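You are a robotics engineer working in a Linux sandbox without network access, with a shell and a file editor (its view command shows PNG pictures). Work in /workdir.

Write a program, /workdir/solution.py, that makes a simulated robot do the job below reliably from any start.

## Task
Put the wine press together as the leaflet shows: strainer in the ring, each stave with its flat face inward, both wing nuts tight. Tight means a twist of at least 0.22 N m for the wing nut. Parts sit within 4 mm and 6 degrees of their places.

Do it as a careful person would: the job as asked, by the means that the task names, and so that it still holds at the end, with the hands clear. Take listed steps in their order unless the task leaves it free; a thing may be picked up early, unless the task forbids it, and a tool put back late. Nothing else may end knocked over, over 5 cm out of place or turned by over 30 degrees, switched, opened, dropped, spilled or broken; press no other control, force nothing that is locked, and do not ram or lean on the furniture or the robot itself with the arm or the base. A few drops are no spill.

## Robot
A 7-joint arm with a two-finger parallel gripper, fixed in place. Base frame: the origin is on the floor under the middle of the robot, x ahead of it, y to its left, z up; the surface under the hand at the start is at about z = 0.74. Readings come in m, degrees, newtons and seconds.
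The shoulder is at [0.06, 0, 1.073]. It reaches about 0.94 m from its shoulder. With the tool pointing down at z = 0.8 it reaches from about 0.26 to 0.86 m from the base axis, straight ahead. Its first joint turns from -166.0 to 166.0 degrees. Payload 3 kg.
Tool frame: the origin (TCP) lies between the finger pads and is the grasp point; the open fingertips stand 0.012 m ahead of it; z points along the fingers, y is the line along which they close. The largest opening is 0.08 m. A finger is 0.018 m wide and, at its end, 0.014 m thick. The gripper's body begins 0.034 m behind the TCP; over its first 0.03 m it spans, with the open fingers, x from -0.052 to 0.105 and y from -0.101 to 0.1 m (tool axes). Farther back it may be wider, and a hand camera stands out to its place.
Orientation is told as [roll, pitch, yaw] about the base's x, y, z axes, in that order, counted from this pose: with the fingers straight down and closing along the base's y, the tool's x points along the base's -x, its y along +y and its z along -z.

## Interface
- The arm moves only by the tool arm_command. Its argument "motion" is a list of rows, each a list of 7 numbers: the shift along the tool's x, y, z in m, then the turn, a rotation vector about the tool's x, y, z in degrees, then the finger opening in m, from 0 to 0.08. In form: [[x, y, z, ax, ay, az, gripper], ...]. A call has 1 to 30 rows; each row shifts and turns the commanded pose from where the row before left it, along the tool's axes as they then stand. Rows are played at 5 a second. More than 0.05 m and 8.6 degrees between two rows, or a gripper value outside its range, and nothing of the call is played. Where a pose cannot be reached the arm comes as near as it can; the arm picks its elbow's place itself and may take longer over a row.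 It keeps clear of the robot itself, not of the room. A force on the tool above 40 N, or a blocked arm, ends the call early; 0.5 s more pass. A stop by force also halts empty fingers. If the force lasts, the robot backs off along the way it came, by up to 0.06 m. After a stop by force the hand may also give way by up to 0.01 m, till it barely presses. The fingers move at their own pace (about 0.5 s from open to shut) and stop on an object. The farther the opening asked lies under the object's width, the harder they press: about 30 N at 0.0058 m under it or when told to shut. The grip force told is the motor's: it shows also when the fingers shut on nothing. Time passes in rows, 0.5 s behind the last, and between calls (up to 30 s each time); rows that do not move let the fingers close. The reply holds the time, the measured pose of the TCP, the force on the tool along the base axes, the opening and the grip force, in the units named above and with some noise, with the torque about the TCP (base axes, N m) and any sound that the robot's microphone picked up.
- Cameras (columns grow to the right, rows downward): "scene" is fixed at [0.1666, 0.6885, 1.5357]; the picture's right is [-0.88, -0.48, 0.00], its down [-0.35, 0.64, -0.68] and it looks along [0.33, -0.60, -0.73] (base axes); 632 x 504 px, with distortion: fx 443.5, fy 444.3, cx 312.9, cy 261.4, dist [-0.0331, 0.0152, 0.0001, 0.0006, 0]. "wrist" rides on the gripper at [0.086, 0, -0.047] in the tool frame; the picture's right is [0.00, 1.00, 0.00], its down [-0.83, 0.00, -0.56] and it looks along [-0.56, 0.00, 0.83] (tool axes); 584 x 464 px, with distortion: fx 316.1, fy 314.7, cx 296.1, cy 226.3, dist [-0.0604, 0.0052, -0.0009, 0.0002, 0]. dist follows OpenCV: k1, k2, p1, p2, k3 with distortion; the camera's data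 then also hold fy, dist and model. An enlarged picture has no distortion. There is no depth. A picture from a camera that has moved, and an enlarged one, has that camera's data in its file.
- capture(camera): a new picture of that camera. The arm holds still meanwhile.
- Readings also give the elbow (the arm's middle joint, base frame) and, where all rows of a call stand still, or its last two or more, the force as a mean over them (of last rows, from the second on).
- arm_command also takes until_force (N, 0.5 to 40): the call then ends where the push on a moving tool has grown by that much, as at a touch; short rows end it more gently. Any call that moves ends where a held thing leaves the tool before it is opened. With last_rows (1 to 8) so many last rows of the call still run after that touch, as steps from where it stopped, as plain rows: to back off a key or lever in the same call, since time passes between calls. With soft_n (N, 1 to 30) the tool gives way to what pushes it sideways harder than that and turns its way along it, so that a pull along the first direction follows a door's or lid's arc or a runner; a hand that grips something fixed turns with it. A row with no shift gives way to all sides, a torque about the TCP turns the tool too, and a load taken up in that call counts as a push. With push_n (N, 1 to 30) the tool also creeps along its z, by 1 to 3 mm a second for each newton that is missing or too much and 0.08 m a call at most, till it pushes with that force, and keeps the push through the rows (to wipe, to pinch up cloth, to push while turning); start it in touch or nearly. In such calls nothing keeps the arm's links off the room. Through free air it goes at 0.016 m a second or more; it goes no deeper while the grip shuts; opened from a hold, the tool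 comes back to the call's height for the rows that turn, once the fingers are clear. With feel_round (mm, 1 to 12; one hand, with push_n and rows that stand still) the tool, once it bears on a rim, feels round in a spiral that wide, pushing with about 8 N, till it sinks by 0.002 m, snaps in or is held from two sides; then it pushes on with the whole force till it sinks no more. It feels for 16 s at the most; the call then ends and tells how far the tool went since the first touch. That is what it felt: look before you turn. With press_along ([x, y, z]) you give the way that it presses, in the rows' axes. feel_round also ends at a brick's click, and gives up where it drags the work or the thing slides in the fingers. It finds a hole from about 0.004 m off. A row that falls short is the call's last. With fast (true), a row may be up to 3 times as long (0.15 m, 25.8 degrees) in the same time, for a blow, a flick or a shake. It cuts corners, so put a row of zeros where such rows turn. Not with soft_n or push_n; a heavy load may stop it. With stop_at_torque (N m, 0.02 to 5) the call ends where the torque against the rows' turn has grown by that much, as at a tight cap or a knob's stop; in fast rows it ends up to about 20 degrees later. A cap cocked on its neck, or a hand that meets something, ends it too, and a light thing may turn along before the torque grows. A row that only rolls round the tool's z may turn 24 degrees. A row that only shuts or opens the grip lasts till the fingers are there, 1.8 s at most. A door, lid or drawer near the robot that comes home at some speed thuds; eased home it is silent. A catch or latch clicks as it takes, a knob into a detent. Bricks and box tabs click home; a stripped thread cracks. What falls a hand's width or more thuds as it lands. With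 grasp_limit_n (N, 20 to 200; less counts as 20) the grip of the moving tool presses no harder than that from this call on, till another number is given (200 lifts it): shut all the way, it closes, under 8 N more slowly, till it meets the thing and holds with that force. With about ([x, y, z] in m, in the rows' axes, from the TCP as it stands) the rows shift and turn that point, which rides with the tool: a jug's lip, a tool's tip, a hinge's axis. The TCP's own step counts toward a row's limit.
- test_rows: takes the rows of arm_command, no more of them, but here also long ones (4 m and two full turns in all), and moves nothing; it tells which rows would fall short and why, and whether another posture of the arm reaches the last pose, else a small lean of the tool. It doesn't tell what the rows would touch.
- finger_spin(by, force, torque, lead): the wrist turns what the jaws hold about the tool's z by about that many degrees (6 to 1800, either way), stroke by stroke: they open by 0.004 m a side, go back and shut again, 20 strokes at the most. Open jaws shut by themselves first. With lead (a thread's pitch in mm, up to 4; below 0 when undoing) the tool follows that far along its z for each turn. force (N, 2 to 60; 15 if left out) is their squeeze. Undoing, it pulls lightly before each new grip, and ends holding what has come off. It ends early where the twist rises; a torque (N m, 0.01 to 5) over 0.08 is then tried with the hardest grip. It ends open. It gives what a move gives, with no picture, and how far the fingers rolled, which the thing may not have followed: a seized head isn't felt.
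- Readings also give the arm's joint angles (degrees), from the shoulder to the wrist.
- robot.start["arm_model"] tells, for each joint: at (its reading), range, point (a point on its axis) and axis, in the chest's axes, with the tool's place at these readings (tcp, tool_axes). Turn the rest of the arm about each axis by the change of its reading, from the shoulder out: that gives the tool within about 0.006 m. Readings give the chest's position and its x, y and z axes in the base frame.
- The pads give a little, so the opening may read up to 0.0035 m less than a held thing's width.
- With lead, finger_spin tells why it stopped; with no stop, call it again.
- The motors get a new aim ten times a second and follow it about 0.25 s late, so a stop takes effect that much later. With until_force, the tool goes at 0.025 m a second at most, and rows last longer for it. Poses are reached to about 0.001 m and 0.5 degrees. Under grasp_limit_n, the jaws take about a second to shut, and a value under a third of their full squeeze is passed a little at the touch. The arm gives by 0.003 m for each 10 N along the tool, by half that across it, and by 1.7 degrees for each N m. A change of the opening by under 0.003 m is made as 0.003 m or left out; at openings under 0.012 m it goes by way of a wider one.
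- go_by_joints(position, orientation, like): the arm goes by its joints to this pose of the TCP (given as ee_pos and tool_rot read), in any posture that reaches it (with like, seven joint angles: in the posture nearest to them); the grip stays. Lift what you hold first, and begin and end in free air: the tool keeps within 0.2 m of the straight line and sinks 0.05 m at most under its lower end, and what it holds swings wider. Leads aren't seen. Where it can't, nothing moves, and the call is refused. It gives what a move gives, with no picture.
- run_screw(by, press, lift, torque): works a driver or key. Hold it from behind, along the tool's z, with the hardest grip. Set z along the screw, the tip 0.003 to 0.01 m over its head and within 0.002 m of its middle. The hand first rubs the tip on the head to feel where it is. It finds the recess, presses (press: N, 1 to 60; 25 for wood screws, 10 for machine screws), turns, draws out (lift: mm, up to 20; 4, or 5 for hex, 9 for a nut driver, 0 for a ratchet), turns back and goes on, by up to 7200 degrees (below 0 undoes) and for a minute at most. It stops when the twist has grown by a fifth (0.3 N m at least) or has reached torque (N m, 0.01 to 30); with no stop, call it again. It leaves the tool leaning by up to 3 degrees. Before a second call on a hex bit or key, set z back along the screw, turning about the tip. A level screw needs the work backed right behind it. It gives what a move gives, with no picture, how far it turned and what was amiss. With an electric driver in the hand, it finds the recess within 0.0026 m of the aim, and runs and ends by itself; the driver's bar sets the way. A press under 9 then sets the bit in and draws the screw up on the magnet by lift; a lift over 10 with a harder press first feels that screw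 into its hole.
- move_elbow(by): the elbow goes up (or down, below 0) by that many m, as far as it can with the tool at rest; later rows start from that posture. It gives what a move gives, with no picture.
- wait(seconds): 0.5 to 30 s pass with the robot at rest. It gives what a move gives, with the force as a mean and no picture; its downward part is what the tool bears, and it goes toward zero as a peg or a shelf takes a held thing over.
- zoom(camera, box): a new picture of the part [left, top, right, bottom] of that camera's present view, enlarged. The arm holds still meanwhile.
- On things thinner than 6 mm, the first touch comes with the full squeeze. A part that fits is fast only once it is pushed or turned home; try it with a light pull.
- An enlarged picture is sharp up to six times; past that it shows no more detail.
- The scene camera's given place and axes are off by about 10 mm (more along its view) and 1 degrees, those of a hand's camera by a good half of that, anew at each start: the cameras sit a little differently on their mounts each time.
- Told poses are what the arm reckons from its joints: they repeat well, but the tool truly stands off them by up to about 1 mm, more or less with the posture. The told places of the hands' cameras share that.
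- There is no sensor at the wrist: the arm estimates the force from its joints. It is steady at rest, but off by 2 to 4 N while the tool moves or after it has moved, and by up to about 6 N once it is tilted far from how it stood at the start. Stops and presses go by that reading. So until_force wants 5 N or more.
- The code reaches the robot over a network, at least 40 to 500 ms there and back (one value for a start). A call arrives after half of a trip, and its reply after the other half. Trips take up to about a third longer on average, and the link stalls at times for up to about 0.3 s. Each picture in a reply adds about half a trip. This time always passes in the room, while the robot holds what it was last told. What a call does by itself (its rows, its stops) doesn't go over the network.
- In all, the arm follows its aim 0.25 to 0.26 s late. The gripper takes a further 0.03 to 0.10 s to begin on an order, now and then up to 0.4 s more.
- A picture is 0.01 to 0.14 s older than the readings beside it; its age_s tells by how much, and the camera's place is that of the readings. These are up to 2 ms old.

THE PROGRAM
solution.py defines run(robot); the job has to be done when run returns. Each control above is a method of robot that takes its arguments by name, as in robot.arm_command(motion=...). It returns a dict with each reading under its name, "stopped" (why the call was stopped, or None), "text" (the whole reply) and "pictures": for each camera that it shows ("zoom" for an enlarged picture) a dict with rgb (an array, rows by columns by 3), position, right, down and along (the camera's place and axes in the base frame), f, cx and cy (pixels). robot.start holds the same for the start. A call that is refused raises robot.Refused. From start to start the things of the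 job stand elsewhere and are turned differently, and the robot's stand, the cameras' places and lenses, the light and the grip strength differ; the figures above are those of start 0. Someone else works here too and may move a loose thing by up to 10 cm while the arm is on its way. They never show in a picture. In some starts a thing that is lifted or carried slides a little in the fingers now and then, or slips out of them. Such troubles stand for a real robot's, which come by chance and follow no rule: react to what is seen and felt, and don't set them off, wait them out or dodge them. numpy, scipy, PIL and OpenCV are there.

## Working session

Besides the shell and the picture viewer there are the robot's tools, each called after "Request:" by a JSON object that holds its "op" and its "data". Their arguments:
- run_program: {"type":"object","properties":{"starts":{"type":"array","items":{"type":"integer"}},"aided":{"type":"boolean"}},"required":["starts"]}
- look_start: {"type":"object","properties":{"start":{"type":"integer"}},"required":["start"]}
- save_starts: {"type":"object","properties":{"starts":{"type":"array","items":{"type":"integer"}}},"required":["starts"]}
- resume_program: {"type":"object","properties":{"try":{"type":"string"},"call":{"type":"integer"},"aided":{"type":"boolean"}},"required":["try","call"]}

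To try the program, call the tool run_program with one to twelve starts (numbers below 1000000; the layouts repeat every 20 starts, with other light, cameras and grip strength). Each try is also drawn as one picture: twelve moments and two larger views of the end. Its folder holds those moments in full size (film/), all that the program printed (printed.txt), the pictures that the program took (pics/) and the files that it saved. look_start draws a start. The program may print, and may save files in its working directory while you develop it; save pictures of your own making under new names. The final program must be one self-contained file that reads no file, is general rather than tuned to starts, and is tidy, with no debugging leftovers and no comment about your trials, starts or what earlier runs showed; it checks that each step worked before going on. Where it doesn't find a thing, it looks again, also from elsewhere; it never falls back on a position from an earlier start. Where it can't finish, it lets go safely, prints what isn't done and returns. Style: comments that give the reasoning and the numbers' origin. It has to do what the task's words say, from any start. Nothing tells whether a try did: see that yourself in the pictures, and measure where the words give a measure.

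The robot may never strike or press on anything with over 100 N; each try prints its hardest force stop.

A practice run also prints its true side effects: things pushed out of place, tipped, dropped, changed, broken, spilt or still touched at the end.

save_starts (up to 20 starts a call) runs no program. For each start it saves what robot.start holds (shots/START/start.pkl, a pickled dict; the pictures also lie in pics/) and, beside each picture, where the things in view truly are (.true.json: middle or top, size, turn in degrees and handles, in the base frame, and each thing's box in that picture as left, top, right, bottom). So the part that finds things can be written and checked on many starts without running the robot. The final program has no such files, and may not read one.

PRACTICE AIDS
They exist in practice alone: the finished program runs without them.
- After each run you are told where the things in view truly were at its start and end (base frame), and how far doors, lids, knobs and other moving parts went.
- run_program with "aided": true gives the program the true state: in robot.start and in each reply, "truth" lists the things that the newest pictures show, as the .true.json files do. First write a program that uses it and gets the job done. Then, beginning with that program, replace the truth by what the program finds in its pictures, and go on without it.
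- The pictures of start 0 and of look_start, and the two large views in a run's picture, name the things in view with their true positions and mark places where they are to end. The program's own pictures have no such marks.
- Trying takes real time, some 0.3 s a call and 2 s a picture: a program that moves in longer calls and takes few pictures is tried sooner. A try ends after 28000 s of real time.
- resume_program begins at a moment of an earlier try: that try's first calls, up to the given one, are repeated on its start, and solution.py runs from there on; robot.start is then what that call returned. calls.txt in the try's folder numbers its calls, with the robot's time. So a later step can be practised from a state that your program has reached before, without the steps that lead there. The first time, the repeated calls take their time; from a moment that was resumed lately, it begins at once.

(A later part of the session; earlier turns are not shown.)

```bash
cd /workdir; cat src/d_bench.py
```

```text
# ------------------------------------------------------------- what is on the table

class Part:
    """A thing and where it is believed to be.  rests are the ways in which it can lie on the
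    table, each with the height of the section that shows best from above.  Within the radius
    blind, that section may be covered by something else."""

    def __init__(self, name, shapes, colour=None, period=0, rests=(), blind=0.0):
        self.name, self.shapes, self.round = name, shapes, shapes in (HOOP, STRAINER, STUD)
        self.points = surface(shapes)
        self.middle = (self.points.min(0) + self.points.max(0)) / 2
        self.size = norm(self.points - self.middle).max()
        cover = place([Tube(0, blind, 0, 1)], STANDING)
        self.rests = [(rest, Stencil(place(shapes, rest), height, colour, period, cover)) for rest, height in rests]
        self.pose = None
        self.carrier = None   # the part that it sits in
        self.lost = False     # it fell, and its pose is only a guess
        self.attempts = 0     # at mounting it

    def body(self):
        return place(self.shapes, self.pose)

    def cloud(self):
        return apply(self.pose, self.points)

    def centre(self):
        return apply(self.pose, self.middle)

    def root(self):
        return self.carrier.root() if self.carrier else self


def copies(part, count):
    return [copy.copy(part) for _ in range(count)]


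def bodies(parts):
    return [item for part in parts for item in part.body()]


def resting(shapes, pose):
    """A pose with the same turn in which a part lies on the plane z = 0, with its middle over the origin."""
    points = surface(shapes)
    middle = apply(pose, (points.min(0) + points.max(0)) / 2)
    return shift(-middle[0], -middle[1], -apply(pose, points)[:, 2].min()) @ pose


STANDING = np.eye(4)
# A nut lies on its hub with the wings in the air, or is tipped onto them, or stands.
NUT_RESTS = [(resting(NUT, turn(x=90)), HUB_RADIUS), (resting(NUT, turn(x=118)), 0.007), (STANDING, 0.0115)]
NUT_ROCK = 18   # on its hub it can roll so far to either side, until a wing touches
STAVE_RESTS = [(resting(STAVE, turn(x=roll) @ turn(y=90)), 0.006) for roll in (0, 180, 90, -90)]

# How far a thing may be off when a fit begins: a shift and a turn in level axes.
ROUGH = [0.004, 0.004, 0.0007, 0, 0, 4]   # after a stencil's match
NEAR = [0.0015, 0.0015, 0.0007, 0, 0, 1.5]   # when it has been measured before
SURE = 0.45   # agreement; a true fit gives 0.6 to 1, and a model laid on bare table 0.1 to 0.25


class Bench:
    """Finds and measures the things on the table, and keeps the hand clear of them."""

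    def __init__(self, arm):
        self.arm = arm
        self.table = 0.74   # as the task tells it; the calibration measures it
        self.tallest = STUD_TOP   # of all that has stood on it
        self.tint = None    # the table's chroma
        self.spots = []     # the points from which all of the table can be seen
        self.top = None     # the table's top, as a body
        self.fixtures = []  # a body: the leaflet's stands, and walls beside the table
        self.pan = Part("pan", PAN, "red", 180, [(STANDING, PAN_FLOOR - 0.001)], blind=RING_OUT)
        self.ring = Part("ring", RING, "grey", 0, [(STANDING, RING_HEIGHT - 0.001)])
        self.strainer = Part("strainer", STRAINER, "grey", 0, [(STANDING, 0.003)])
        self.rack = Part("rack", RACK, "wood", 180, [(STANDING, RACK_TOP - 0.001)])
        self.hoop = Part("hoop", HOOP, "red", 0, [(STANDING, HOOP_HEIGHT / 2)])
        self.crossbar = Part("crossbar", CROSSBAR, "red", 180, [(STANDING, BAR_TOP - 0.001)], blind=0.02)
        self.nuts = copies(Part("wing nut", NUT, "grey", 360, NUT_RESTS), 2)
        self.staves = copies(Part("stave", STAVE, "wood", 180, STAVE_RESTS), 12)
        self.studs = copies(Part("stud", STUD), 2)
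        self.loose = [self.pan, self.rack, self.crossbar, self.hoop, self.ring, self.strainer, *self.nuts]
        self.held, self.grasp = None, None   # the part in the fingers, and its pose in the tool
        self.setbacks = 0   # in the present step

    def known(self, *but):
        if self.held:
            self.held.pose = self.arm.pose @ self.grasp
        return [part for part in self.loose + self.staves + self.studs if part.pose is not None and part not in but]

    def family(self, part):
        """A part and all that sits in it."""
        return [part] + [member for other in self.known() if other.carrier is part for member in self.family(other)]

    def put(self, part, pose):
        """Believe a part to be elsewhere, with all that sits in it."""
        for member in self.family(part)[1:]:
            member.pose = pose @ inv(part.pose) @ member.pose
        part.pose = pose

    # -- clearance

    def leeway(self, points):
        return distance(points, self.fixtures).min()

    def room(self, points, *but):
        """The least distance from points to the known things, up to 15 mm."""
        least = min(0.015, self.leeway(points))
        for part in self.known(self.held, *but):
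            if part.lost:
                continue
            near = points[norm(points - part.centre()) < part.size + max(least, 0)]
            if len(near):
                least = min(least, distance(near, part.body()).min())
        return least

    def outline(self, tool):
        """Points all over the hand and its load."""
        points = hand_points(self.arm.opening if self.held is None else round(self.arm.width, 3))
        if self.held:
            points = np.vstack([points, apply(self.grasp, self.held.points)])
        return apply(tool, points)

    def ceiling(self):
        """Above this height nothing is in the way, wherever someone may have pushed it."""
        for part in self.known(self.held):
            self.tallest = max(self.tallest, 0 if part.lost else part.cloud()[:, 2].max() - self.table)
        return self.table + self.tallest + 0.015

    def hang(self, tool):
        """How far the hand and its load reach down under the TCP."""
        return tool[2, 3] - self.outline(tool)[:, 2].min()

    def aloft(self, tool):
        """The pose over another in which the hand and its load are above the ceiling."""
        return raised(tool, max(tool[2, 3], self.ceiling() + self.hang(tool)))

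    def descend(self, tool, force=6.0):
        """Go straight to a pose, briskly while there is room and then by feel; True at a touch."""
        def roomy(pose):
            points = self.outline(pose)
            return points[:, 2].min() > self.table + 0.012 and self.room(points) > 0.008

        way = line(self.arm.aim, tool, 0.007)
        free = list(itertools.takewhile(roomy, way))
        # At 0.11 m a second even a blow against something unforeseen stays well under 100 N.
        if len(free) == len(way):
            self.arm.go(tool, pace=0.022)
            return False
        if len(free) > 3:
            self.arm.go(free[-2], pace=0.022)
        return self.arm.feel(tool, force)

    def route(self, start, end):
        """Poses round the base, by way of the table's near part where the fixtures are in the way."""
        for radius in (np.inf, 0.6, 0.5, 0.4):
            A, B = drawn_in(start, radius), drawn_in(end, radius)
            way = arc(start, end) if radius == np.inf else line(start, A) + arc(A, B) + line(B, end)
            least = min(0.005, self.leeway(self.outline(start)), self.leeway(self.outline(end))) - 0.002
            if all(self.leeway(self.outline(pose)) > least for pose in way):
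                return way
        raise Stuck("there is no clear way for the hand")

    def travel(self, goal):
        """Up, round the base above all the parts, and down to a pose."""
        arm = self.arm
        safe = self.ceiling() + max(map(self.hang, [arm.aim, *arc(arm.aim, goal)]))
        start, end = (raised(pose, max(pose[2, 3], safe)) for pose in (arm.aim, goal))
        # A row of rest at the corner keeps the lagging arm from cutting it.
        rise = line(arm.aim, start) + [start] if start[2, 3] > arm.aim[2, 3] + 0.002 else []
        if not arm.follow(rise + self.route(start, end), must=False) or arm.is_twisted():
            # By its joints the arm swings wide, so that is done higher up and well inside the table.
            plumb = [from_polar(polar(pose) * [1, 1, 1, 1, 0, 0]) for pose in (arm.aim, end)]
            high = max(arm.aim[2, 3], safe + 0.05, self.ceiling() + self.hang(plumb[0]) + 0.05)
            A, B = (drawn_in(raised(pose, high), 0.55) for pose in plumb)
            arm.follow(line(arm.aim, raised(arm.aim, high)), must=False)
            if arm.pose[2, 3] < safe - 0.01:
                raise Trouble("the arm cannot rise")
            arm.follow(arc(arm.aim, A), must=False)
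            arm.untwist(B)
            arm.follow(arc(arm.aim, end))
        if end[2, 3] > goal[2, 3] + 0.002 and self.descend(goal):
            raise Trouble("the hand met something on its way down")

    def crowding(self, tool, opening, but):
        """A cost for coming near things; it is infinite if the hand has under 1.5 mm.  The forearm's
        place is less sure, since the elbow wanders, so it is kept 4 cm from the press where possible."""
        points = apply(tool, hand_points(opening))
        room = self.room(points, *but)
        if room < 0.0015 or points[:, 2].min() < self.table + 0.001:
            return np.inf
        press = [part for part in self.known(self.held) if part in (self.pan, self.hoop, self.crossbar)]
        gap = min([0.04] + [distance(part.cloud()[::3], forearm(tool)).min() for part in press])
        if gap < 0.003:
            return np.inf
        return 10 * (1 - room / 0.015) ** 2 + 30 * (1 - gap / 0.04) ** 2 + 100 * max(0, 0.05 - self.leeway(points))

    def choose(self, options, *but):
        """The cheapest of some (cost, opening, legs, ...) that is all in reach and clear.  A leg is a
        list of tool poses: the hand enters it from above, goes through it in lines, and leaves it upward."""
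        options, ratings, random = list(options), {}, np.random.default_rng(self.setbacks)

        def rate(measure, tool, *more):
            key = (tool.round(4) + 0.0).tobytes(), measure, more
            if key not in ratings:
                ratings[key] = measure(tool, *more)
            return ratings[key]

        def detour(tool):
            """After a setback chance has a say, so that the next attempt is not just the same."""
            return 0.03 * turning(self.arm.aim, tool) + 3 * self.setbacks * random.random()

        def is_clear(leg, opening):
            stops = [self.aloft(leg[0]), *leg, self.aloft(leg[-1])]
            return strain(stops[0]) < np.inf and all(rate(self.crowding, pose, opening, but) < np.inf
                                                     for pair in zip(stops, stops[1:]) for pose in line(*pair, 0.01))

        # Clearance takes long to work out, so it is added only to the options that lead so far.
        queue = [(cost + sum(rate(strain, pose) for leg in legs for pose in leg) + rate(detour, legs[0][0]), 0, i)
                 for i, (cost, _, legs, *_) in enumerate(options)]
        heapq.heapify(queue)
        asked = 0
        while queue and queue[0][0] < np.inf and asked < 30:
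            total, done, i = heapq.heappop(queue)
            _, opening, legs, *_ = options[i]
            poses = [pose for leg in legs for pose in leg]
            if done < len(poses):
                heapq.heappush(queue, (total + rate(self.crowding, poses[-1 - done], opening, but), done + 1, i))
            elif all(is_clear(leg, opening) for leg in legs):
                if self.arm.reaches([p for pair in zip([self.arm.aim, *poses], poses) for p in arc(*pair)]):
                    return options[i]
                asked += 1
        raise Stuck("no pose of the hand is both in reach and clear")

    # -- looking

    def free_sight(self):
        """The line of sight, in the camera's axes, round which the held part hides least."""
        def hidden_share(sight):
            cone = sight + np.vstack([r * heading(np.arange(0, 360, 30)) for r in (0.1, 0.2, 0.3)])
            eye = self.arm.mount
            return hidden(apply(eye, 0.5 * cone), at(eye), place(self.held.shapes, self.grasp)).mean()

        sights = np.array([(0, 0, 1), (0, -0.42, 1), (0.55, -0.25, 1), (-0.55, -0.25, 1)])
        return min(sights, key=hidden_share) if self.held else sights[0]

    def look_at(self, point, yaw=None, pitch=34, height=0.0):
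        """Bring a point into plain view, from as low as is safe."""
        options, sight = [], self.free_sight()
        for tilt in (pitch, pitch - 15, pitch - 30, pitch + 15):
            low = self.ceiling() + self.hang(hand_down([0, 0, 0], 0, tilt))
            for turned in range(-180, 180, 30):
                way = turned + (bearing(point - SHOULDER) if yaw is None else yaw)
                cost = 0.5 * abs(tilt - pitch) + (0 if yaw is None else 0.5 * abs(turned))
                options.append((cost, self.arm.opening, [[self.arm.view(point, way, tilt, max(low, height), sight)]]))
        self.travel(self.choose(options)[2][0][0])
        self.arm.rest()

    def picture_of(self, part, margin=0.008):
        self.known()
        points = part.cloud()[::3]
        return self.arm.picture(np.vstack([points + margin * d for d in (*np.eye(3), *-np.eye(3))]))

    def fitted(self, part, pose, spread, *pictures, frame=None):
        """(agreement, pose) for a part near some pose."""
        frame = level(apply(pose, part.middle), yaw_of(pose)) if frame is None else frame
        others = bodies(other for other in self.known(*self.family(part)) if not other.lost)
        others += moved(bodies(self.family(part)[1:]), pose @ inv(part.pose)) if part.pose is not None else []
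        motion, share = fit(pictures, place(part.shapes, pose), frame, np.multiply(spread, [1] * 5 + [not part.round]),
                            others)
        return share, motion @ pose

    def measure(self, part, spread):
        """Fit a part to a picture; it is moved only if the picture bears it out."""
        share, pose = self.fitted(part, part.pose, spread, self.picture_of(part, 0.005 + 2 * max(spread[:3])))
        if share > SURE:
            self.put(part, pose)
        return share > SURE

    def guesses(self, part, picture, centre, radius):
        """(score, pose) for what looks like a part in a picture and lies clear of the other parts."""
        if self.held:
            picture = copy.copy(picture)
            picture.screen = picture.screen + self.held.body()
        others = [other for other in self.known(*self.family(part)) if other is not self.held and not other.lost]
        twins = [other for other in others if other.shapes is part.shapes]
        larger = [other for other in others if other.size > part.size and other is not self.rack]
        rack, found = bodies(other for other in others if other is self.rack), []
        for rest, stencil in part.rests:
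            for score, spot in stencil.matches(picture, self.tint, centre, radius):
                if (score > 0.25 and all(norm((at(spot) - twin.centre())[:2]) > 0.012 for twin in twins)
                        and all(norm((at(spot) - other.centre())[:2]) > 0.4 * other.size for other in larger)):
                    on_rack = distance(at(spot) + 0.01 * UP, rack) < 0
                    found.append((score, shift(z=RACK_TOP * on_rack) @ spot @ rest))
        return sorted(found, key=lambda guess: -guess[0])

    def recognise(self, part, spread):
        """(agreement, pose, picture) for a part in view that is up to 3 cm from where it is believed to be."""
        picture, trials = self.picture_of(part, 0.03), []
        for _, guess in [(0, part.pose)] + self.guesses(part, picture, np.r_[part.centre()[:2], self.table], 0.03):
            if part is self.pan:
                guess = self.with_spout(guess, picture)
            elif part is self.rack:
                guess = min(guess, guess @ turn(z=180), key=lambda T: abs(wrap(yaw_of(T) - yaw_of(part.pose))))
            elif part is self.ring:
                guess = level(at(guess), yaw_of(part.pose))
            for yaw in (0, 10, -10) if part is self.ring else (0,):   # the stencil does not tell the slots
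                trials.append(self.fitted(part, swung(guess, apply(guess, part.middle), yaw),
                                          self.play_of(part, guess, spread), picture))
        return *max(trials, key=by_merit), picture

    def identify(self, part, pose, spread=ROUGH):
        """Look closely where a part seems to be; True if it is there."""
        self.put(part, pose)
        self.fill_rack()
        self.look_at(part.centre())
        share, pose, _ = self.recognise(part, spread)
        if share > SURE:
            self.put(part, pose)
            part.lost = False
        return share > SURE

    def play_of(self, part, pose, spread):
        """A lying nut can rock on its hub, a stave has play in its hole, and what has fallen onto
        something else may lie aslant."""
        if part.lost and apply(pose, part.points)[:, 2].min() > self.table + 0.01:
            return np.add(spread, [0, 0, 0.004, 4, 4, 0])
        if part.shapes is NUT:
            return np.add(spread, [0, 0, -0.0004, 2, 7, 2] if lean_of(pose) > 45 else [0, 0, -0.0004, 0, 0, 4])
        return np.add(spread, [0, 0, 0, 1, 1, 0]) if part.shapes is STAVE else spread

    def with_spout(self, pose, picture):
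        """Of the pan's two ways round, the one that has red paint where the spout belongs."""
        def paint(way):
            patch = apply(way, SPOUT + np.stack(np.meshgrid([-0.004, 0, 0.004], [-0.01, -0.005, 0], [0]), -1)[:, :, 0])
            return material("red", chroma(picture.sample(picture.project(patch))) - self.tint).mean()
        return max(pose, pose @ turn(z=180), key=paint)

    def overview(self, spot):
        """A wide picture from half a metre over a point of the table."""
        self.look_at(spot, bearing(spot - SHOULDER), height=self.table + 0.42)
        return self.arm.picture()

    def find(self, part, spread=ROUGH):
        """Measure a part, or what it sits in: where it was, else round there, else anywhere on the table."""
        part = part.root()
        before = part.pose
        if before is not None and self.identify(part, before, spread):
            return
        spots = self.spots
        if before is not None:
            near = np.r_[part.centre()[:2], self.table]
            spots = [near] + sorted(spots, key=lambda spot: norm(spot - near))
        for spot in spots:
            for _, pose in self.guesses(part, self.overview(spot), spot, 0.42)[:3]:
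                if part is self.rack and before is not None and abs(wrap(yaw_of(pose) - yaw_of(before))) > 90:
                    pose = pose @ turn(z=180)   # the rack is alike both ways round, but its staves are not
                if distance(at(pose), self.top) < 0 and self.identify(part, pose, spread):
                    return
        if before is not None:
            self.put(part, before)
        raise Trouble(f"the {part.name} is nowhere to be seen")

    def review(self):
        """Check the tall things in view before the hand goes down among them.  False if one was not
        where it had been, and the arm has gone to look for it."""
        picture = self.arm.picture()
        for part in (self.pan, self.rack, self.crossbar):
            if part in self.known(self.held) and part.carrier is None and not part.lost:
                points = part.cloud()[::5]
                covered = hidden(points, picture.eye, picture.screen + bodies(self.known(*self.family(part))))
                in_view = np.mean(picture.inside(picture.project(points), 10) & ~covered) > 0.75
                if in_view and self.fitted(part, part.pose, NEAR, picture)[0] < SURE:
                    before = part.pose
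                    self.find(part)
                    if norm(part.cloud() - apply(before, part.points)).max() > 0.004:
                        return False
        return True

    # -- first steps

    def survey(self):
        """Look over the table and note where the parts seem to be.  The fixed camera is too coarse
        for them, but it is aimed at the work place."""
        scene = Picture(self.arm.robot.start["pictures"]["scene"])
        middle = bearing(apply(scene.pose, [0, 0, (self.table - scene.eye[2]) / scene.pose[2, 2]]) - SHOULDER)
        # A picture spans 70 degrees of the arm's round, so that the first three overlap by half and
        # reach to the table's sides.  The others give a second look.
        self.spots = [np.r_[(SHOULDER + radius * heading(np.clip(middle + side, -150, 150)))[:2], self.table]
                      for side, radius in ((-36, 0.54), (0, 0.54), (36, 0.54), (18, 0.62), (-18, 0.62))]
        views = [(self.overview(spot), spot) for spot in self.spots[:3]]
        flats = [flat_view(picture, spot, 0.15, 0.01) for picture, spot in views]
        self.tint = np.median(np.vstack([chroma(colours[seen]) for colours, seen, _ in flats]), 0)
        self.map_table(views, middle)
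        self.map_stands([picture for picture, _ in views])
        for part in self.loose:
            found = [guess for picture, spot in views for guess in self.guesses(part, picture, spot, 0.42)[:1]]
            part.pose = max(found, key=by_merit, default=(0, None))[1]
        self.fill_rack()

    def map_table(self, views, ahead):
        """Find the table's edges.  What stands beside it is not known, so the hand may pass its sides
        by 6 cm at most."""
        bare = []
        for picture, spot in views:
            colours, seen, points = flat_view(picture, spot, 0.6, 0.008)
            # The floor can be of the table's hue, but it is much lighter.
            light = colours.mean(-1) - np.median(colours[seen & (norm(points - spot) < 0.2)].mean(-1))
            like = seen & (norm(chroma(colours) - self.tint) < 0.07) & (light < 0.4)
            _, labels, stats, _ = cv2.connectedComponentsWithStats(
                cv2.morphologyEx(like.astype(np.uint8), cv2.MORPH_OPEN, np.ones((3, 3))))
            bare.append(points[labels == 1 + stats[1:, cv2.CC_STAT_AREA].argmax()])
        bare = np.vstack(bare)

        def edge(way):
            """How suddenly, and how far along a bearing, the bare wood begins."""
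            counts, depths = np.histogram(bare @ heading(way), np.arange(-1.5, 1.5, 0.02))
            rises = counts[2:] - counts[:-2]
            return rises.max(), depths[1 + rises.argmax()]

        yaw = max(ahead + np.arange(-45, 46), key=lambda way: edge(way)[0])
        frame, near = level(UP * self.table, yaw), edge(yaw)[1]
        local = apply(inv(frame), bare)
        (_, right, _), (far, left, _) = np.percentile(local[local[:, 0] > near], [0.2, 99.8], axis=0)
        self.top = place([box(near, far, right, left, -1, 1)], frame)
        self.fixtures = place([box(-2, 2, left + 0.06, 3, -1, 2), box(-2, 2, -3, right - 0.06, -1, 2)], frame)

    def map_stands(self, pictures):
        """Find the leaflet's stands by the straight edge of card at their feet.  They face the robot's
        side of the table, or have their backs to it."""
        ahead = yaw_of(self.top[0][1])
        back = np.r_[(SHOULDER + 0.8 * heading(ahead))[:2], self.table]
        self.look_at(back, ahead, 5, self.table + 0.42)
        askew, feet = turn(z=ahead - 35), []
        stencil = Stencil(place(STAND_FOOT, askew), 0.005, "grey", 70, place(BEHIND_FOOT, askew), 0.005)
        found = [(score, pose @ askew, picture) for picture in [*pictures, self.arm.picture()]
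                 for score, pose in stencil.matches(picture, self.tint, back, 0.6, 4) if score > 0.45]
        for _, foot, picture in sorted(found, key=lambda match: -match[0]):
            before = apply(foot, [[-0.03, y, 0] for y in (-0.15, 0, 0.15)])
            if distance(before, self.top).max() < 0.03 and all(norm(at(foot) - other) > 0.35 for other in feet):
                colours, seen, points = flat_view(picture, at(foot), 0.25, 0.005)
                colours = colours[seen & (distance(points, place(STAND_FOOT, foot @ shift(0.03, 0, -0.005))) < 0)]
                printed = np.sum(chroma(colours)[:, 0] > self.tint[0] + 0.1) > 40   # its drawings are red and brown
                self.fixtures += place(STANDS[printed], foot)
                feet.append(at(foot))

    def calibrate(self):
        """The camera sits some millimetres off its told place.  The ring has sharp edges, and seen
        from all sides it has to be in one place, which tells that error and the table's height."""
        unknown = [0.004, 0.004, 0.004, 0.7, 0.7, 3]
        self.find(self.ring, unknown)
        pictures, poses = [], []
        for yaw, pitch in ((-80, -5), (0, 45), (20, -10), (95, 0), (180, 0)):
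            self.look_at(self.ring.centre(), bearing(self.ring.centre() - SHOULDER) + yaw, pitch)
            share, pose, picture = self.recognise(self.ring, unknown)
            if share > 0.75:   # with its slots in the wrong place, a fit reaches 0.7
                pictures.append(picture)
                poses.append(pose)
        if len(pictures) < 4:
            raise Trouble("the ring was not to be seen from enough sides")
        correction, pose, wander = solve_camera(pictures, RING, poses, self.table)
        if wander > 0.001:
            raise Trouble("the ring did not stay where it was")
        self.arm.correction, self.ring.pose, self.table = correction, pose, pose[2, 3]
        self.arm.match_frames(pictures)
        for part in self.loose:
            if part.pose is not None:
                self.put(part, shift(z=self.table - part.cloud()[:, 2].min()) @ part.pose)

    def fill_rack(self):
        for stave, hole in zip(self.staves, RACK_HOLES):
            if self.rack.pose is not None and stave.pose is None:
                stave.pose, stave.carrier = self.rack.pose @ hole, self.rack

    def count_staves(self):
        """Find the rack, and see from the side which way the staves in it face."""
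        self.find(self.rack)
        ways = [yaw_of(self.rack.pose) + side for side in (90, -90)]
        self.look_at(self.rack.centre() + UP * 0.06,
                     min(ways, key=lambda way: abs(wrap(way - bearing(self.rack.centre() - SHOULDER) - 20))), 10)
        picture = self.picture_of(self.rack, 0.06)
        leads = np.array([self.lead_of_other_face(stave, picture) for stave in self.staves])
        for stave, lead in zip(self.staves, leads):
            if lead + leads.mean() > 0:   # where one is hard to make out, its fellows speak for it
                stave.pose = stave.pose @ turn(z=180)

    def lead_of_other_face(self, stave, picture):
        """How much better a stave fits a picture when it is turned about."""
        spread = [0.0007, 0.0007, 0.0005, 0.7, 0.7, 1]
        this, other = (self.fitted(stave, stave.pose @ turn(z=yaw), spread, picture)[0] for yaw in (0, 180))
        return other - this
```

```bash
cd /workdir; cat src/e_handler.py src/f_strays.py
```

```text
# ------------------------------------------------------------------- pick and place

class Seat:
    """Where a part is to go.

    poses are in the carrier's axes, or in the base frame if there is none, and any of them will do.
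    entry is how far above its seat the part meets the rim that guides it.  drops are the heights at
    which it may be let go, and twist is how far it has to be turned clockwise before that.  vantage
    is the step of the tool that brings the seat into sight where the part hides it."""

    def __init__(self, carrier, poses, entry=0.0, drops=(0.0,), twist=0, costs=None, vantage=(0, 0, 0)):
        self.carrier, self.poses, self.entry, self.drops, self.twist = carrier, poses, entry, drops, twist
        self.costs, self.vantage = costs or [0] * len(poses), shift(*vantage)

    def placed(self, pose):
        return self.carrier.pose @ pose if self.carrier else pose

    def ways(self, grasp):
        """(cost, legs, seat pose, drop) for each way to set in a part that is held so."""
        for (pose, cost), drop in itertools.product(zip(self.poses, self.costs), self.drops):
            goal = self.placed(pose)
            tool = shift(z=drop) @ goal @ inv(grasp)
            if tool[2, 2] > -0.45:
                continue
            turned = [swung(tool, at(goal), -angle) for angle in range(self.twist, 0, -25)]
            yield cost + 500 * drop, [[tool, *turned[::-1]]], pose, drop

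    def miss(self, part):
        """The shift from the nearest seat pose to a part, and the angle between the two."""
        errors = [(part.centre() - apply(self.placed(pose), part.middle), as_step(inv(self.placed(pose)) @ part.pose))
                  for pose in self.poses]
        return min(((gap, norm(d[3:5] if part.round else d[3:])) for gap, d in errors),
                   key=lambda error: norm(error[0]) + 0.001 * error[1])


class Landing(Seat):
    """Spots of the table for a part.  If it is laid down, the hand has to get at it again with a lean of
    30 degrees, from which it can be stood up."""

    def __init__(self, part, poses, costs):
        super().__init__(None, poses, costs=costs)
        self.middle = part.middle

    def ways(self, grasp):
        for cost, legs, pose, drop in super().ways(grasp):
            if 45 < lean_of(pose) < 135:
                legs = legs + [[hand_down(apply(pose, self.middle) + 0.015 * UP, bearing(pose[:3, 2]), 30)]]
            yield cost, legs, pose, drop


def turns(pose, period):
    return [pose @ turn(z=yaw) for yaw in range(0, 360, period)]


# A grip is (cost, opening, width of the part, tool pose in the part's axes).

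def wall_grips(radius, width, top):
    """On a ring's wall, between two slots.  It takes 10 mm of wall to keep the far side from sagging."""
    return [(abs(pitch), width + 0.014, width,
             turn(z=angle) @ hand_down([radius, 0, top + FINGERTIP - 0.01], yaw, pitch))
            for angle in range(15, 360, 30) for yaw in (90, -90) for pitch in (0, 12)]


def stave_grip(yaw, pitch, depth):
    """The fingertips' lowest corner is depth under the top, and the pads' middle on the stave's axis."""
    hand = hand_down([0, 0, 0], yaw, pitch)
    corner = FINGERTIP * np.cos(np.radians(pitch)) + 0.009 * abs(np.sin(np.radians(pitch)))
    return shift(*-0.006 * hand[:2, 2], STAVE_LENGTH - depth + corner) @ hand


RING_GRIPS = wall_grips((RING_IN + RING_OUT) / 2, RING_OUT - RING_IN, RING_HEIGHT)
HOOP_GRIPS = wall_grips((HOOP_IN + HOOP_OUT) / 2, HOOP_OUT - HOOP_IN, HOOP_HEIGHT)
STRAINER_GRIPS = [(0, 0.035, 0.018, hand_down([0, 0, KNOB_TOP - 0.005], yaw, pitch))
                  for yaw in range(0, 360, 30) for pitch in (0, -12, 12, 25)]
CROSSBAR_GRIPS = [(0, 0.04, 0.02, hand_down([0, 0, HANDLE_HEIGHT], yaw, pitch)) for yaw in (0, 180) for pitch in (0, -8, 8)]
# Across its thickness a stave can be set in between its neighbours.  A deep grip holds best, but next
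# to a post the hand has to stay higher, above the step.  Across its width, the fingers have to stay
# above the neighbours.
STAVE_GRIPS = [(cost + 0.1 * abs(pitch), width + 0.008, width, shift(middle) @ stave_grip(yaw + half, pitch, depth))
               for cost, width, middle, yaw, depth in ((0, 0.013, 0.0015, 90, 0.03), (12, 0.01, 0, 90, 0.0135),
                                                       (24, 0.0238, 0, 0, 0.016), (32, 0.0238, 0, 0, 0.009))
               for half in (0, 180) for pitch in range(-60, 61, 10)]


def lying_nut_grip(tilt, yaw, pitch, gap):
    """Across the tips of a nut that lies so tilted.  One tip may rest on the table, so the pads' lowest
    corner goes right under the tips, to a gap above the table."""
    rest, hand = resting(NUT, turn(x=tilt)), hand_down([0, 0, 0], yaw, pitch)
    side = 1 if hand[2, 0] < 0 else -1
    lowest, under = apply(hand, [[side * x, 0, FINGERTIP] for x in (0.009, 0.009 * np.tanh(abs(pitch) / 22))])
    tips = apply(rest, [0, 0, WING_MIDDLE])
    return inv(rest) @ shift(*(tips - under)[:2], gap - lowest[2]) @ hand


# Across the wings' tips.  On a standing nut the pads' ends pass the tips' middle by 5.5 mm, or by
# less where the hand has to stay clear of the crossbar's handle.
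NUT_GRIPS = [(cost, 0.058, 2 * WING_REACH, hand_down([0, 0, WING_MIDDLE], yaw, pitch) @ shift(z=past - FINGERTIP))
             for cost, past in ((0, 0.0055), (6, 0.003), (15, 0.001), (25, 0.0))
             for yaw in (90, -90) for pitch in range(-60, 61, 10)]
LYING_NUT_GRIPS = [(cost + abs(tilt) - 90, 0.058, 2 * WING_REACH, lying_nut_grip(tilt, yaw, pitch, gap))
                   for tilt in (90, -90, 118, -118) for cost, gap in ((0, 0.0013), (8, 0.0022)) for yaw in (90, -90)
                   for pitch in (0, 12, -12, 22, -22, 30, -30, 40, -40)]
# Where something is in the way of that, a nut can be moved by its hub: round it if it stands, and by
# its two faces, with one finger between the wings, if it lies.
HUB_GRIPS = [(30, 0.034, 2 * HUB_RADIUS, hand_down([0, 0, 0.014], yaw, pitch))
             for yaw in (0, 180) for pitch in range(-45, 46, 15)]
HUB_GRIPS += [(30, 0.044, 0.0145, shift(z=0.007) @ turn(x=side + tipped) @ hand_down([0, 0, 0.006], yaw, pitch))
              for side in (90, -90) for tipped in (0, 28, -28) for yaw in (0, 180) for pitch in range(-45, 46, 15)]


def stray_grips():
    """On a stave that lies anyhow.  The flatter the hand comes, the nearer it keeps to the end on its
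    side, so that the stave stays clear of the palm.  The fingertips pass its axis by up to 4 mm."""
    grips, stave = [], surface(STAVE)
    for (width, yaw), half, pitch in itertools.product(((0.013, 90), (0.0238, 0)), (0, 180), range(-150, 151, 10)):
        for slide, (cost, past) in itertools.product((0, 0.015, -0.015), ((0, 0.004), (10, 0.001))):
            along = 0.035 * np.cos(np.radians(pitch)) + slide
            tool = hand_down([0.0015, 0, STAVE_LENGTH / 2 + along], yaw + half, pitch) @ shift(z=past - FINGERTIP)
            tool = tool @ shift(z=-0.009 / np.tan(np.radians(np.clip(abs(wrap(pitch, 180)), 40, 90))))
            if abs(along) < 0.035 and distance(stave, place(hand_shapes(0.08)[4:], tool)).min() > 0.004:
                grips.append((cost + 300 * abs(slide), width + 0.01, width, tool))
    return grips


GRIPS = {"ring": RING_GRIPS, "strainer": STRAINER_GRIPS, "stave": STAVE_GRIPS, "hoop": HOOP_GRIPS,
         "crossbar": CROSSBAR_GRIPS, "wing nut": NUT_GRIPS}
MOVING_GRIPS = {**GRIPS, "stave": stray_grips(), "wing nut": NUT_GRIPS + LYING_NUT_GRIPS + HUB_GRIPS}
# (cost, pose) in which to set a part down on the table.  Lying down is for when the arm cannot turn
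# it upright in one go.  A nut falls back on its base from a tilt of up to 40 degrees.
NUT_LANDINGS = [(0, 0), (5, 15), (10, 28), (100, 90), (200, 118)]
LANDINGS = {"stave": [(0, STANDING), (0, OTHER_END_UP)] + [(100, rest) for rest, _ in STAVE_RESTS],
            "wing nut": [(cost, resting(NUT, turn(x=sign * tilt))) for cost, tilt in NUT_LANDINGS for sign in (1, -1)]}

IN_HAND = [0.0015, 0.0007, 0.002, 1.5, 2.5, 1.5]   # how far a part may shift and turn in the fingers
# Where to try when a part lands on the rim of its seat.  The seats take a part from about 1.3 mm off.
SEARCH = [np.zeros(3)] * 2 + [radius * heading(angle) for radius in (0.0012, 0.0024) for angle in (0, 180, 60, 240, 120, 300)]


class Handler(Bench):
    """Takes parts, carries them, and sets them in by sight and by feel."""

    def __init__(self, arm):
        super().__init__(arm)
        self.hold_width = 0.0

    def sight(self, part):
        """Measure a part from where the hand is; False if it is not there."""
        before = part.pose
        spread = NEAR if part.carrier else np.multiply(NEAR, [2, 2, 1, 1, 1, 2])
        if not self.measure(part, self.play_of(part, before, spread)):
            return False
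        # The ring has 1.5 mm of play in the pan; what has moved it farther has moved the whole press.
        return part is not self.ring or part.carrier is None or norm((at(part.pose) - at(self.pan.pose))[:2]) < 0.003

    def take(self, part, grips, seat):
        """Pick a part up, in a grip with which it can be set into a seat."""
        for _ in range(4):
            options = []
            for grip in grips:
                tool = part.pose @ grip[3]
                if tool[2, 2] < -0.45:
                    leg = [tool @ shift(z=-0.08), tool]
                    options += [(grip[0] + cost, grip[1], [leg, *legs], grip) for cost, legs, *_ in seat.ways(inv(grip[3]))]
            _, self.arm.opening, ((approach, _), *_), (_, opening, width, hold) = self.choose(options, part)
            self.travel(self.aloft(approach))
            self.arm.rest()
            here, before = self.arm.aim, part.pose
            if not self.review():
                continue
            if self.arm.aim is not here:
                self.travel(here)
                self.arm.rest()
            if not self.sight(part):
                self.find(part)
            elif norm(part.cloud() - apply(before, part.points)).max() < 0.006:
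                break
        else:
            raise Trouble(f"the {part.name} is not where it seems to be")
        if any(self.descend(part.pose @ hold @ shift(z=-back)) for back in (0.08, 0.035)):
            raise Trouble(f"the hand met something on its way to the {part.name}")
        self.arm.rest()
        if not self.sight(part):
            raise Trouble(f"the {part.name} is no longer where it was")
        tool = part.pose @ hold
        self.arm.go(tool @ shift(z=-0.028))
        if self.descend(tool) and norm(at(self.arm.pose) - at(tool)) > 0.002:
            raise Trouble(f"the hand met something on its way to the {part.name}")
        self.arm.grip(0.0)
        # The pads give, so that the opening may read up to 3.5 mm under the width.
        if not width - 0.0035 < self.arm.width < width + 0.2 * opening:
            self.arm.grip(opening)
            raise Trouble(f"the fingers did not close on the {part.name}")
        self.held, self.grasp, self.hold_width = part, inv(self.arm.pose) @ part.pose, self.arm.width
        # The fingers centre the part between them.
        self.grasp = shift(y=-apply(self.grasp, at(hold))[1]) @ self.grasp
        part.carrier = None
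        self.arm.go(raised(self.arm.aim, self.arm.aim[2, 3] + 0.024), pace=0.012)

    def check_hold(self):
        """See how the part hangs in the fingers now; False if it has turned so far that plans have to change."""
        part, before = self.held, self.grasp
        if self.arm.width < 0.002:
            raise Trouble(f"the {part.name} has slipped out of the fingers")
        picture = self.picture_of(part, 0.012)
        spread, slid = np.array(IN_HAND), [before, shift(z=0.012) @ before]
        grasps = slid + [turn(y=pivot) @ before for pivot in (10, -10, 20, -20)]
        if part.shapes is STAVE:
            # The pads lie flat on it, so that it can only slide and pivot.  The pivot shows at its far end.
            ends = apply(part.pose, [[0, 0, 0.003], [0, 0, STAVE_LENGTH - 0.003]])
            if hidden(ends, picture.eye, bodies(other for other in self.known(part) if other.shapes is STAVE)).any():
                spread, grasps = spread * [0, 0, 1, 0, 0, 0], slid
            else:   # from so near its steps show plainly which face is the flat one
                grasps.insert(0, before @ shift(2 * np.clip(inv(before)[0, 3], 0, 0.0015)) @ turn(z=180))
            spread = spread * [1, 1, 1, 0.15, 1, 0.15]
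        trials = [self.fitted(part, part.pose, spread, picture, frame=self.arm.pose)]
        for grasp in grasps:
            if max(trials, key=by_merit)[0] < 0.75:
                share, pose = self.fitted(part, self.arm.pose @ grasp, spread * [3, 1, 3, 2, 2, 1], picture,
                                          frame=self.arm.pose)
                trials.append((share - 0.05, pose))   # a far guess has to do clearly better
        share, pose = max(trials, key=by_merit)
        if share > SURE:
            self.grasp = inv(self.arm.pose) @ pose
        self.known()
        return norm(as_step(inv(before) @ self.grasp)[3:]) < 8

    def bring(self, seat):
        """Carry the held part over its seat and measure both; returns the seat pose and the drop."""
        for _ in range(4):
            _, _, ((tool, *_), *_), pose, drop = self.choose((cost, round(self.hold_width + 0.006, 3), *more)
                                                             for cost, *more in seat.ways(self.grasp))
            self.travel(self.aloft(tool @ seat.vantage))
            self.arm.rest()
            here = self.arm.aim
            if not (self.check_hold() and self.review()):
                continue
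            if self.arm.aim is not here:
                self.travel(here)
                self.arm.rest()
            if seat.carrier is None or self.sight(seat.carrier):
                return pose, drop
            self.find(seat.carrier)
        raise Trouble(f"the {seat.carrier.name} is not where it seems to be")

    def set_in(self, seat, holds=None):
        """Lower the held part into its seat, trying round about if it lands on the rim.  holds is
        the test of whether it is in, where its height does not tell."""
        pose, drop = self.bring(seat)
        part = self.held

        def tool_at(height, offset=(0, 0, 0)):
            goal = seat.placed(pose)
            if part.round:
                goal = goal @ turn(z=yaw_of(inv(goal) @ self.arm.pose @ self.grasp))
            return shift(*offset) @ shift(z=height) @ goal @ inv(self.grasp)

        for offset in SEARCH:
            # From just over the rim both are measured again, in the posture that counts.
            hover = tool_at(seat.entry + 0.007) @ seat.vantage
            self.arm.go(raised(tool_at(0) if hover[2, 3] > self.arm.aim[2, 3] else hover,
                               max(hover[2, 3], self.arm.aim[2, 3])))
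            if self.descend(hover):
                if seat.carrier is None and self.arm.pose[2, 3] - hover[2, 3] < 0.012:
                    return   # it hangs lower than was thought, and is on the table already
                raise Trouble(f"the {part.name} met something on its way down")
            self.arm.rest()
            if not self.check_hold():
                raise Trouble(f"the {part.name} has turned in the fingers")
            if seat.carrier and not self.sight(seat.carrier):
                raise Trouble(f"the {seat.carrier.name} is no longer where it was")
            self.arm.go(raised(tool_at(0, offset), self.arm.aim[2, 3] - 0.003))
            self.descend(tool_at(drop or -0.002, offset))
            height = self.arm.pose[2, 3] - tool_at(0)[2, 3]
            if drop + 0.002 < height < seat.entry - 0.004:   # past the rim, and held up by friction
                self.arm.feel(tool_at(drop or -0.002, offset), 10)
            self.arm.rest()
            if holds:
                if holds(height):
                    return
            else:
                self.check_hold()   # on a rim it may have given way in the fingers
                gap, angle = seat.miss(part)
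                if gap[2] < max(drop + 0.003, seat.entry / 2) and angle < 5:
                    return
            self.arm.go(raised(self.arm.aim, max(self.arm.aim[2, 3] + 0.005, tool_at(seat.entry + 0.005)[2, 3])),
                        pace=0.01)
        raise Trouble(f"the {part.name} does not go in")

    def let_go(self, clear=0.007):
        """Open the fingers just clear of the part and back away from it."""
        part = self.held
        self.known()
        self.held = None
        self.arm.grip(round(self.hold_width + clear, 3))
        self.arm.go(raised(self.arm.aim, self.arm.aim[2, 3] + 0.03), pace=0.015)
        return part

    def free_spots(self, part):
        """Three points of the table that are in easy reach and have the most room round them."""
        radii, ways = (grid.ravel() for grid in np.meshgrid(np.arange(0.36, 0.66, 0.03), np.arange(-150, 150, 4)))
        spots = (SHOULDER + radii[:, None] * heading(ways)) * [1, 1, 0] + UP * self.table
        gaps = [norm(spots[:, None, :2] - other.cloud()[::7, :2]).min(1) for other in self.known(part)]
        room = np.min([*gaps, distance(spots, self.fixtures), -2 * distance(spots, self.top)], axis=0)
        merit = np.minimum(room, 0.16) - 0.15 * abs(radii - 0.5) - 0.05 * norm(spots - part.centre())
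        chosen = []
        for _ in range(3):
            chosen.append(spots[merit.argmax()])
            merit[norm(spots - chosen[-1]) < 0.08] = -np.inf
        return chosen

    def set_down(self, part):
        """Move a part to a free spot of the table, upright if the arm can manage that."""
        landings = LANDINGS.get(part.name, [(0, STANDING)])
        if self.held is part:   # if it hangs too badly for any of them, it is let go just over the table
            landings = landings + [(cost + 300, shift(z=0.008) @ pose) for cost, pose in landings]
        costs, poses = zip(*[(cost + 3 * rank, level(spot, yaw) @ pose) for rank, spot in enumerate(self.free_spots(part))
                             for yaw in range(0, 360, 30) for cost, pose in landings])
        seat = Landing(part, poses, costs)
        if self.held is not part:
            self.take(part, MOVING_GRIPS[part.name], seat)
        self.set_in(seat, lambda height: True)
        self.let_go(0.012)
        self.find(part)

    def install(self, part, seat, holds=None):
        """Bring a part into its seat, by way of the table if it lies badly or hangs badly in the fingers."""
        if part.pose is None or part.lost:
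            self.find(part)
        for _ in range(6):
            if self.held or lean_of(part.pose) < 30:
                with contextlib.suppress(Stuck):
                    if self.held is None:
                        self.take(part, GRIPS[part.name], seat)
                    return self.set_in(seat, holds)
            self.set_down(part)
        raise Stuck(f"the {part.name} cannot be brought to its place")

    def recover(self):
        """After a trouble: note what has fallen, and get clear of whatever was touched."""
        self.arm.rest()
        if self.held and self.arm.width < 0.002:
            self.known()
            part, self.held = self.held, None
            part.lost, part.attempts = True, 0
            while part.cloud()[:, 2].min() > self.table + 0.002 and self.room(part.cloud()) > 0:
                part.pose = shift(z=-0.002) @ part.pose
        rise = np.clip(self.aloft(self.arm.aim)[2, 3] - self.arm.aim[2, 3], 0, 0.03)
        self.arm.play(line(self.arm.aim, raised(self.arm.aim, self.arm.aim[2, 3] + rise), 0.01))

    def press(self, point, depth, force):
        """Push down on a point with the shut fingertips, by depth at most."""
        tips = [hand_down(point, yaw, pitch) @ shift(z=-FINGERTIP) for yaw in range(0, 360, 15) for pitch in (0, 10, -10)]
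        _, self.arm.opening, ((above,),) = self.choose((0, 0.0, [[shift(z=0.006) @ tip]]) for tip in tips)
        self.travel(above)
        self.arm.feel(shift(z=-0.006 - depth) @ above, force)
        self.arm.go(above)


# --------------------------------------------------------------------- fallen staves

BAR_TURN = 5   # degrees between the directions in which bars are sought


def bar_scores(picture, points, known):
    """For each direction in the picture, how much it looks like the middle of a stave at each point:
    a long straight edge 5 to 13 mm off on either side.  A stave has the rack's colour, so that only
    its edges tell it, and those of the known body do not count."""
    plain = np.ones(picture.size[::-1], np.float32)
    if known:
        edges = Edges(picture, known)
        for pixel, along in zip(edges.pixels, edges.along):
            cv2.line(plain, *np.rint([pixel - 4 * along, pixel + 4 * along]).astype(int), 0, 3)
    pixels = picture.project(points)
    scale, half = 0.001 / picture.pixel_size(points.mean(0)), 260   # the cells are millimetres
    square = np.stack(np.meshgrid(*[np.arange(-half, half + 1)] * 2), -1)
    scores = []
    for angle in range(0, 180, BAR_TURN):
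        axes = turn(z=angle)[:2, :2]
        grid = (picture.size / 2 + scale * square @ axes.T).astype(np.float32)
        colours = cv2.blur(picture.sample(grid), (7, 1))
        edge = contrast(np.roll(colours, 1, 0) - np.roll(colours, -1, 0))
        edge = edge / (edge + 3 * FAINTEST_EDGE) * cv2.remap(plain, grid, None, cv2.INTER_LINEAR)
        lines = cv2.blur(cv2.dilate(edge, np.ones((3, 1))), (95, 1))
        sides = cv2.dilate(np.maximum(lines - cv2.blur(lines, (1, 21)), 0), np.ones((9, 1)))
        bars = np.sqrt(np.roll(sides, 9, 0) * np.roll(sides, -9, 0))
        column, row = np.rint((pixels - picture.size / 2) @ axes / scale + half).clip(0, 2 * half).astype(int).T
        scores.append(bars[row, column])
    return np.array(scores).T


def bar_poses(pictures, points, floor, known, count=20):
    """Poses, about their middles, of the staves that several pictures agree on best, among the
    points and no lower than the floor."""
    scores = [bar_scores(picture, points, known) for picture in pictures]
    best = np.argsort(-sum(score.max(1) for score in scores))[:6000]
    points = points[best]
    ways = np.array([turn(z=yaw) @ turn(y=lean) for lean in range(90, -1, -6)
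                     for yaw in np.arange(0, 360, 5 / np.sin(np.radians(max(lean, 1))))])
    total = 0
    for picture, score in zip(pictures, scores):
        slopes = np.stack([picture.project(points + 0.001 * d) - picture.project(points) for d in np.eye(3)], -1)
        du, dv = (slopes @ ways[:, :3, 2].T).transpose(1, 0, 2)
        index = np.rint(np.degrees(np.arctan2(dv, du)) / BAR_TURN).astype(int) % score.shape[1]
        total = total + np.take_along_axis(score[best], index, 1)
    total[points[:, 2:] - STAVE_LENGTH / 2 * ways[:, 2, 2] < floor - 0.004] = 0
    poses = []
    for _ in range(count):
        i, k = np.unravel_index(total.argmax(), total.shape)
        poses.append(shift(*points[i]) @ ways[k])
        axis = ways[k, :3, 2]
        near = (norm(np.cross(points - points[i], axis)) < 0.012) & (norm(points - points[i]) < 0.04)
        total[np.ix_(near, np.abs(ways[:, :3, 2] @ axis) > 0.94)] = 0
    return poses


class Retriever(Handler):
    """A stave that slips may come to lie anyhow, on the rack or against it, so it is sought in space."""

    def stave_fit(self, stave, poses, spread, pictures):
        """The best (agreement, pose) of a stave near any of some poses; spread is in its own axes."""
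        others, trials = bodies(other for other in self.known(stave) if not other.lost), [(0.0, poses[0])]
        for pose in poses:
            share, pose = self.fitted(stave, pose, spread, *pictures, frame=pose @ shift(*stave.middle))
            points = apply(pose, stave.points)
            shown = sum(np.mean(picture.inside(picture.project(points))) > 0.6 for picture in pictures)
            # Its axis is 6.5 mm under its faces.  The ends may be in a hole, of which the models know nothing.
            axis = apply(pose, stave.middle + np.outer(np.linspace(-0.03, 0.03, 13), UP))
            if shown > 1 and points[:, 2].min() > self.table - 0.004 and distance(axis, others).min() > 0.003:
                trials.append((share, pose))
        return max(trials, key=by_merit)

    def scan(self, stave, centre):
        """Likely poses of a stave within 0.14 m of a point of the table, from four pictures."""
        span = np.arange(-0.14, 0.141, 0.004)
        known = bodies(other for other in self.known(stave) if not other.lost)
        floor = centre + np.stack(np.meshgrid(span, span, [0.0]), -1).reshape(-1, 3)
        pictures = []
        for yaw, pitch in ((0, 34), (-75, 5), (45, 0), (165, 5)):
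            self.look_at(centre, bearing(centre - SHOULDER) + yaw, pitch)
            pictures.append(self.arm.picture(centre + 1.3 * (floor - centre)))
        # It can be high up only where it has the press to lean on.
        points = np.vstack([floor + UP * z for z in np.arange(0.006, 0.125, 0.004)])
        points = points[(points[:, 2] < self.table + 0.075) | (norm((points - self.pan.centre())[:, :2]) < 0.1)]
        bars = bar_poses(pictures, points[distance(points, known) > 0.002], self.table, known)
        tries = [[bar @ turn(z=roll) @ shift(*-stave.middle) for roll in range(0, 180, 45)] for bar in bars]
        holes = [self.rack.pose @ hole for hole in RACK_HOLES] + [self.ring.pose @ slot for slot in SLOTS]
        tries += [[hole] for hole in holes if norm((at(hole) - centre)[:2]) < 0.15]
        found = [self.stave_fit(stave, poses, [0.003, 0.003, 0.008, 3, 3, 12], pictures) for poses in tries]
        return [pose for share, pose in sorted(found, key=lambda trial: -trial[0])[:2] if share > 0.52]

    def identify(self, part, pose, spread=ROUGH):
        """A stave is seen from three sides, which tells its faces apart."""
        if part.shapes is not STAVE:
            return super().identify(part, pose, spread)
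        part.pose, pictures = pose, []
        across = bearing(pose[:3, 2]) + 90 if 30 < lean_of(pose) < 150 else yaw_of(pose)
        for yaw, pitch in ((across, -5), (across + 90, 20), (across + 180, -5)):
            self.look_at(part.centre(), yaw, pitch)
            pictures.append(self.picture_of(part, 0.014))
        for spread in ([0.002, 0.002, 0.003, 3, 3, 6], [0.001, 0.001, 0.001, 1, 1, 2]):
            share, pose = self.stave_fit(part, [pose, pose @ turn(z=180)], spread, pictures)
        if share < 0.6:   # models laid on the rack or on plank joints reach 0.55
            return False
        part.pose, part.lost = pose @ OTHER_END_UP if lean_of(pose) > 90 else pose, False
        return True

    def find(self, part, spread=ROUGH):
        if part.shapes is not STAVE:
            return super().find(part, spread)
        if part.carrier:
            super().find(part.carrier)
        fell = part.pose
        if not part.lost and self.identify(part, fell):
            return
        part.carrier, part.lost, scanned = None, True, []
        for centre in (at(fell), at(self.rack.pose), at(self.pan.pose)):
            centre = np.r_[centre[:2], self.table]
            if all(norm(centre - other) > 0.04 for other in scanned):
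                if any(self.identify(part, pose) for pose in self.scan(part, centre)):
                    return
                scanned.append(centre)
        part.pose = fell
        super().find(part)
```

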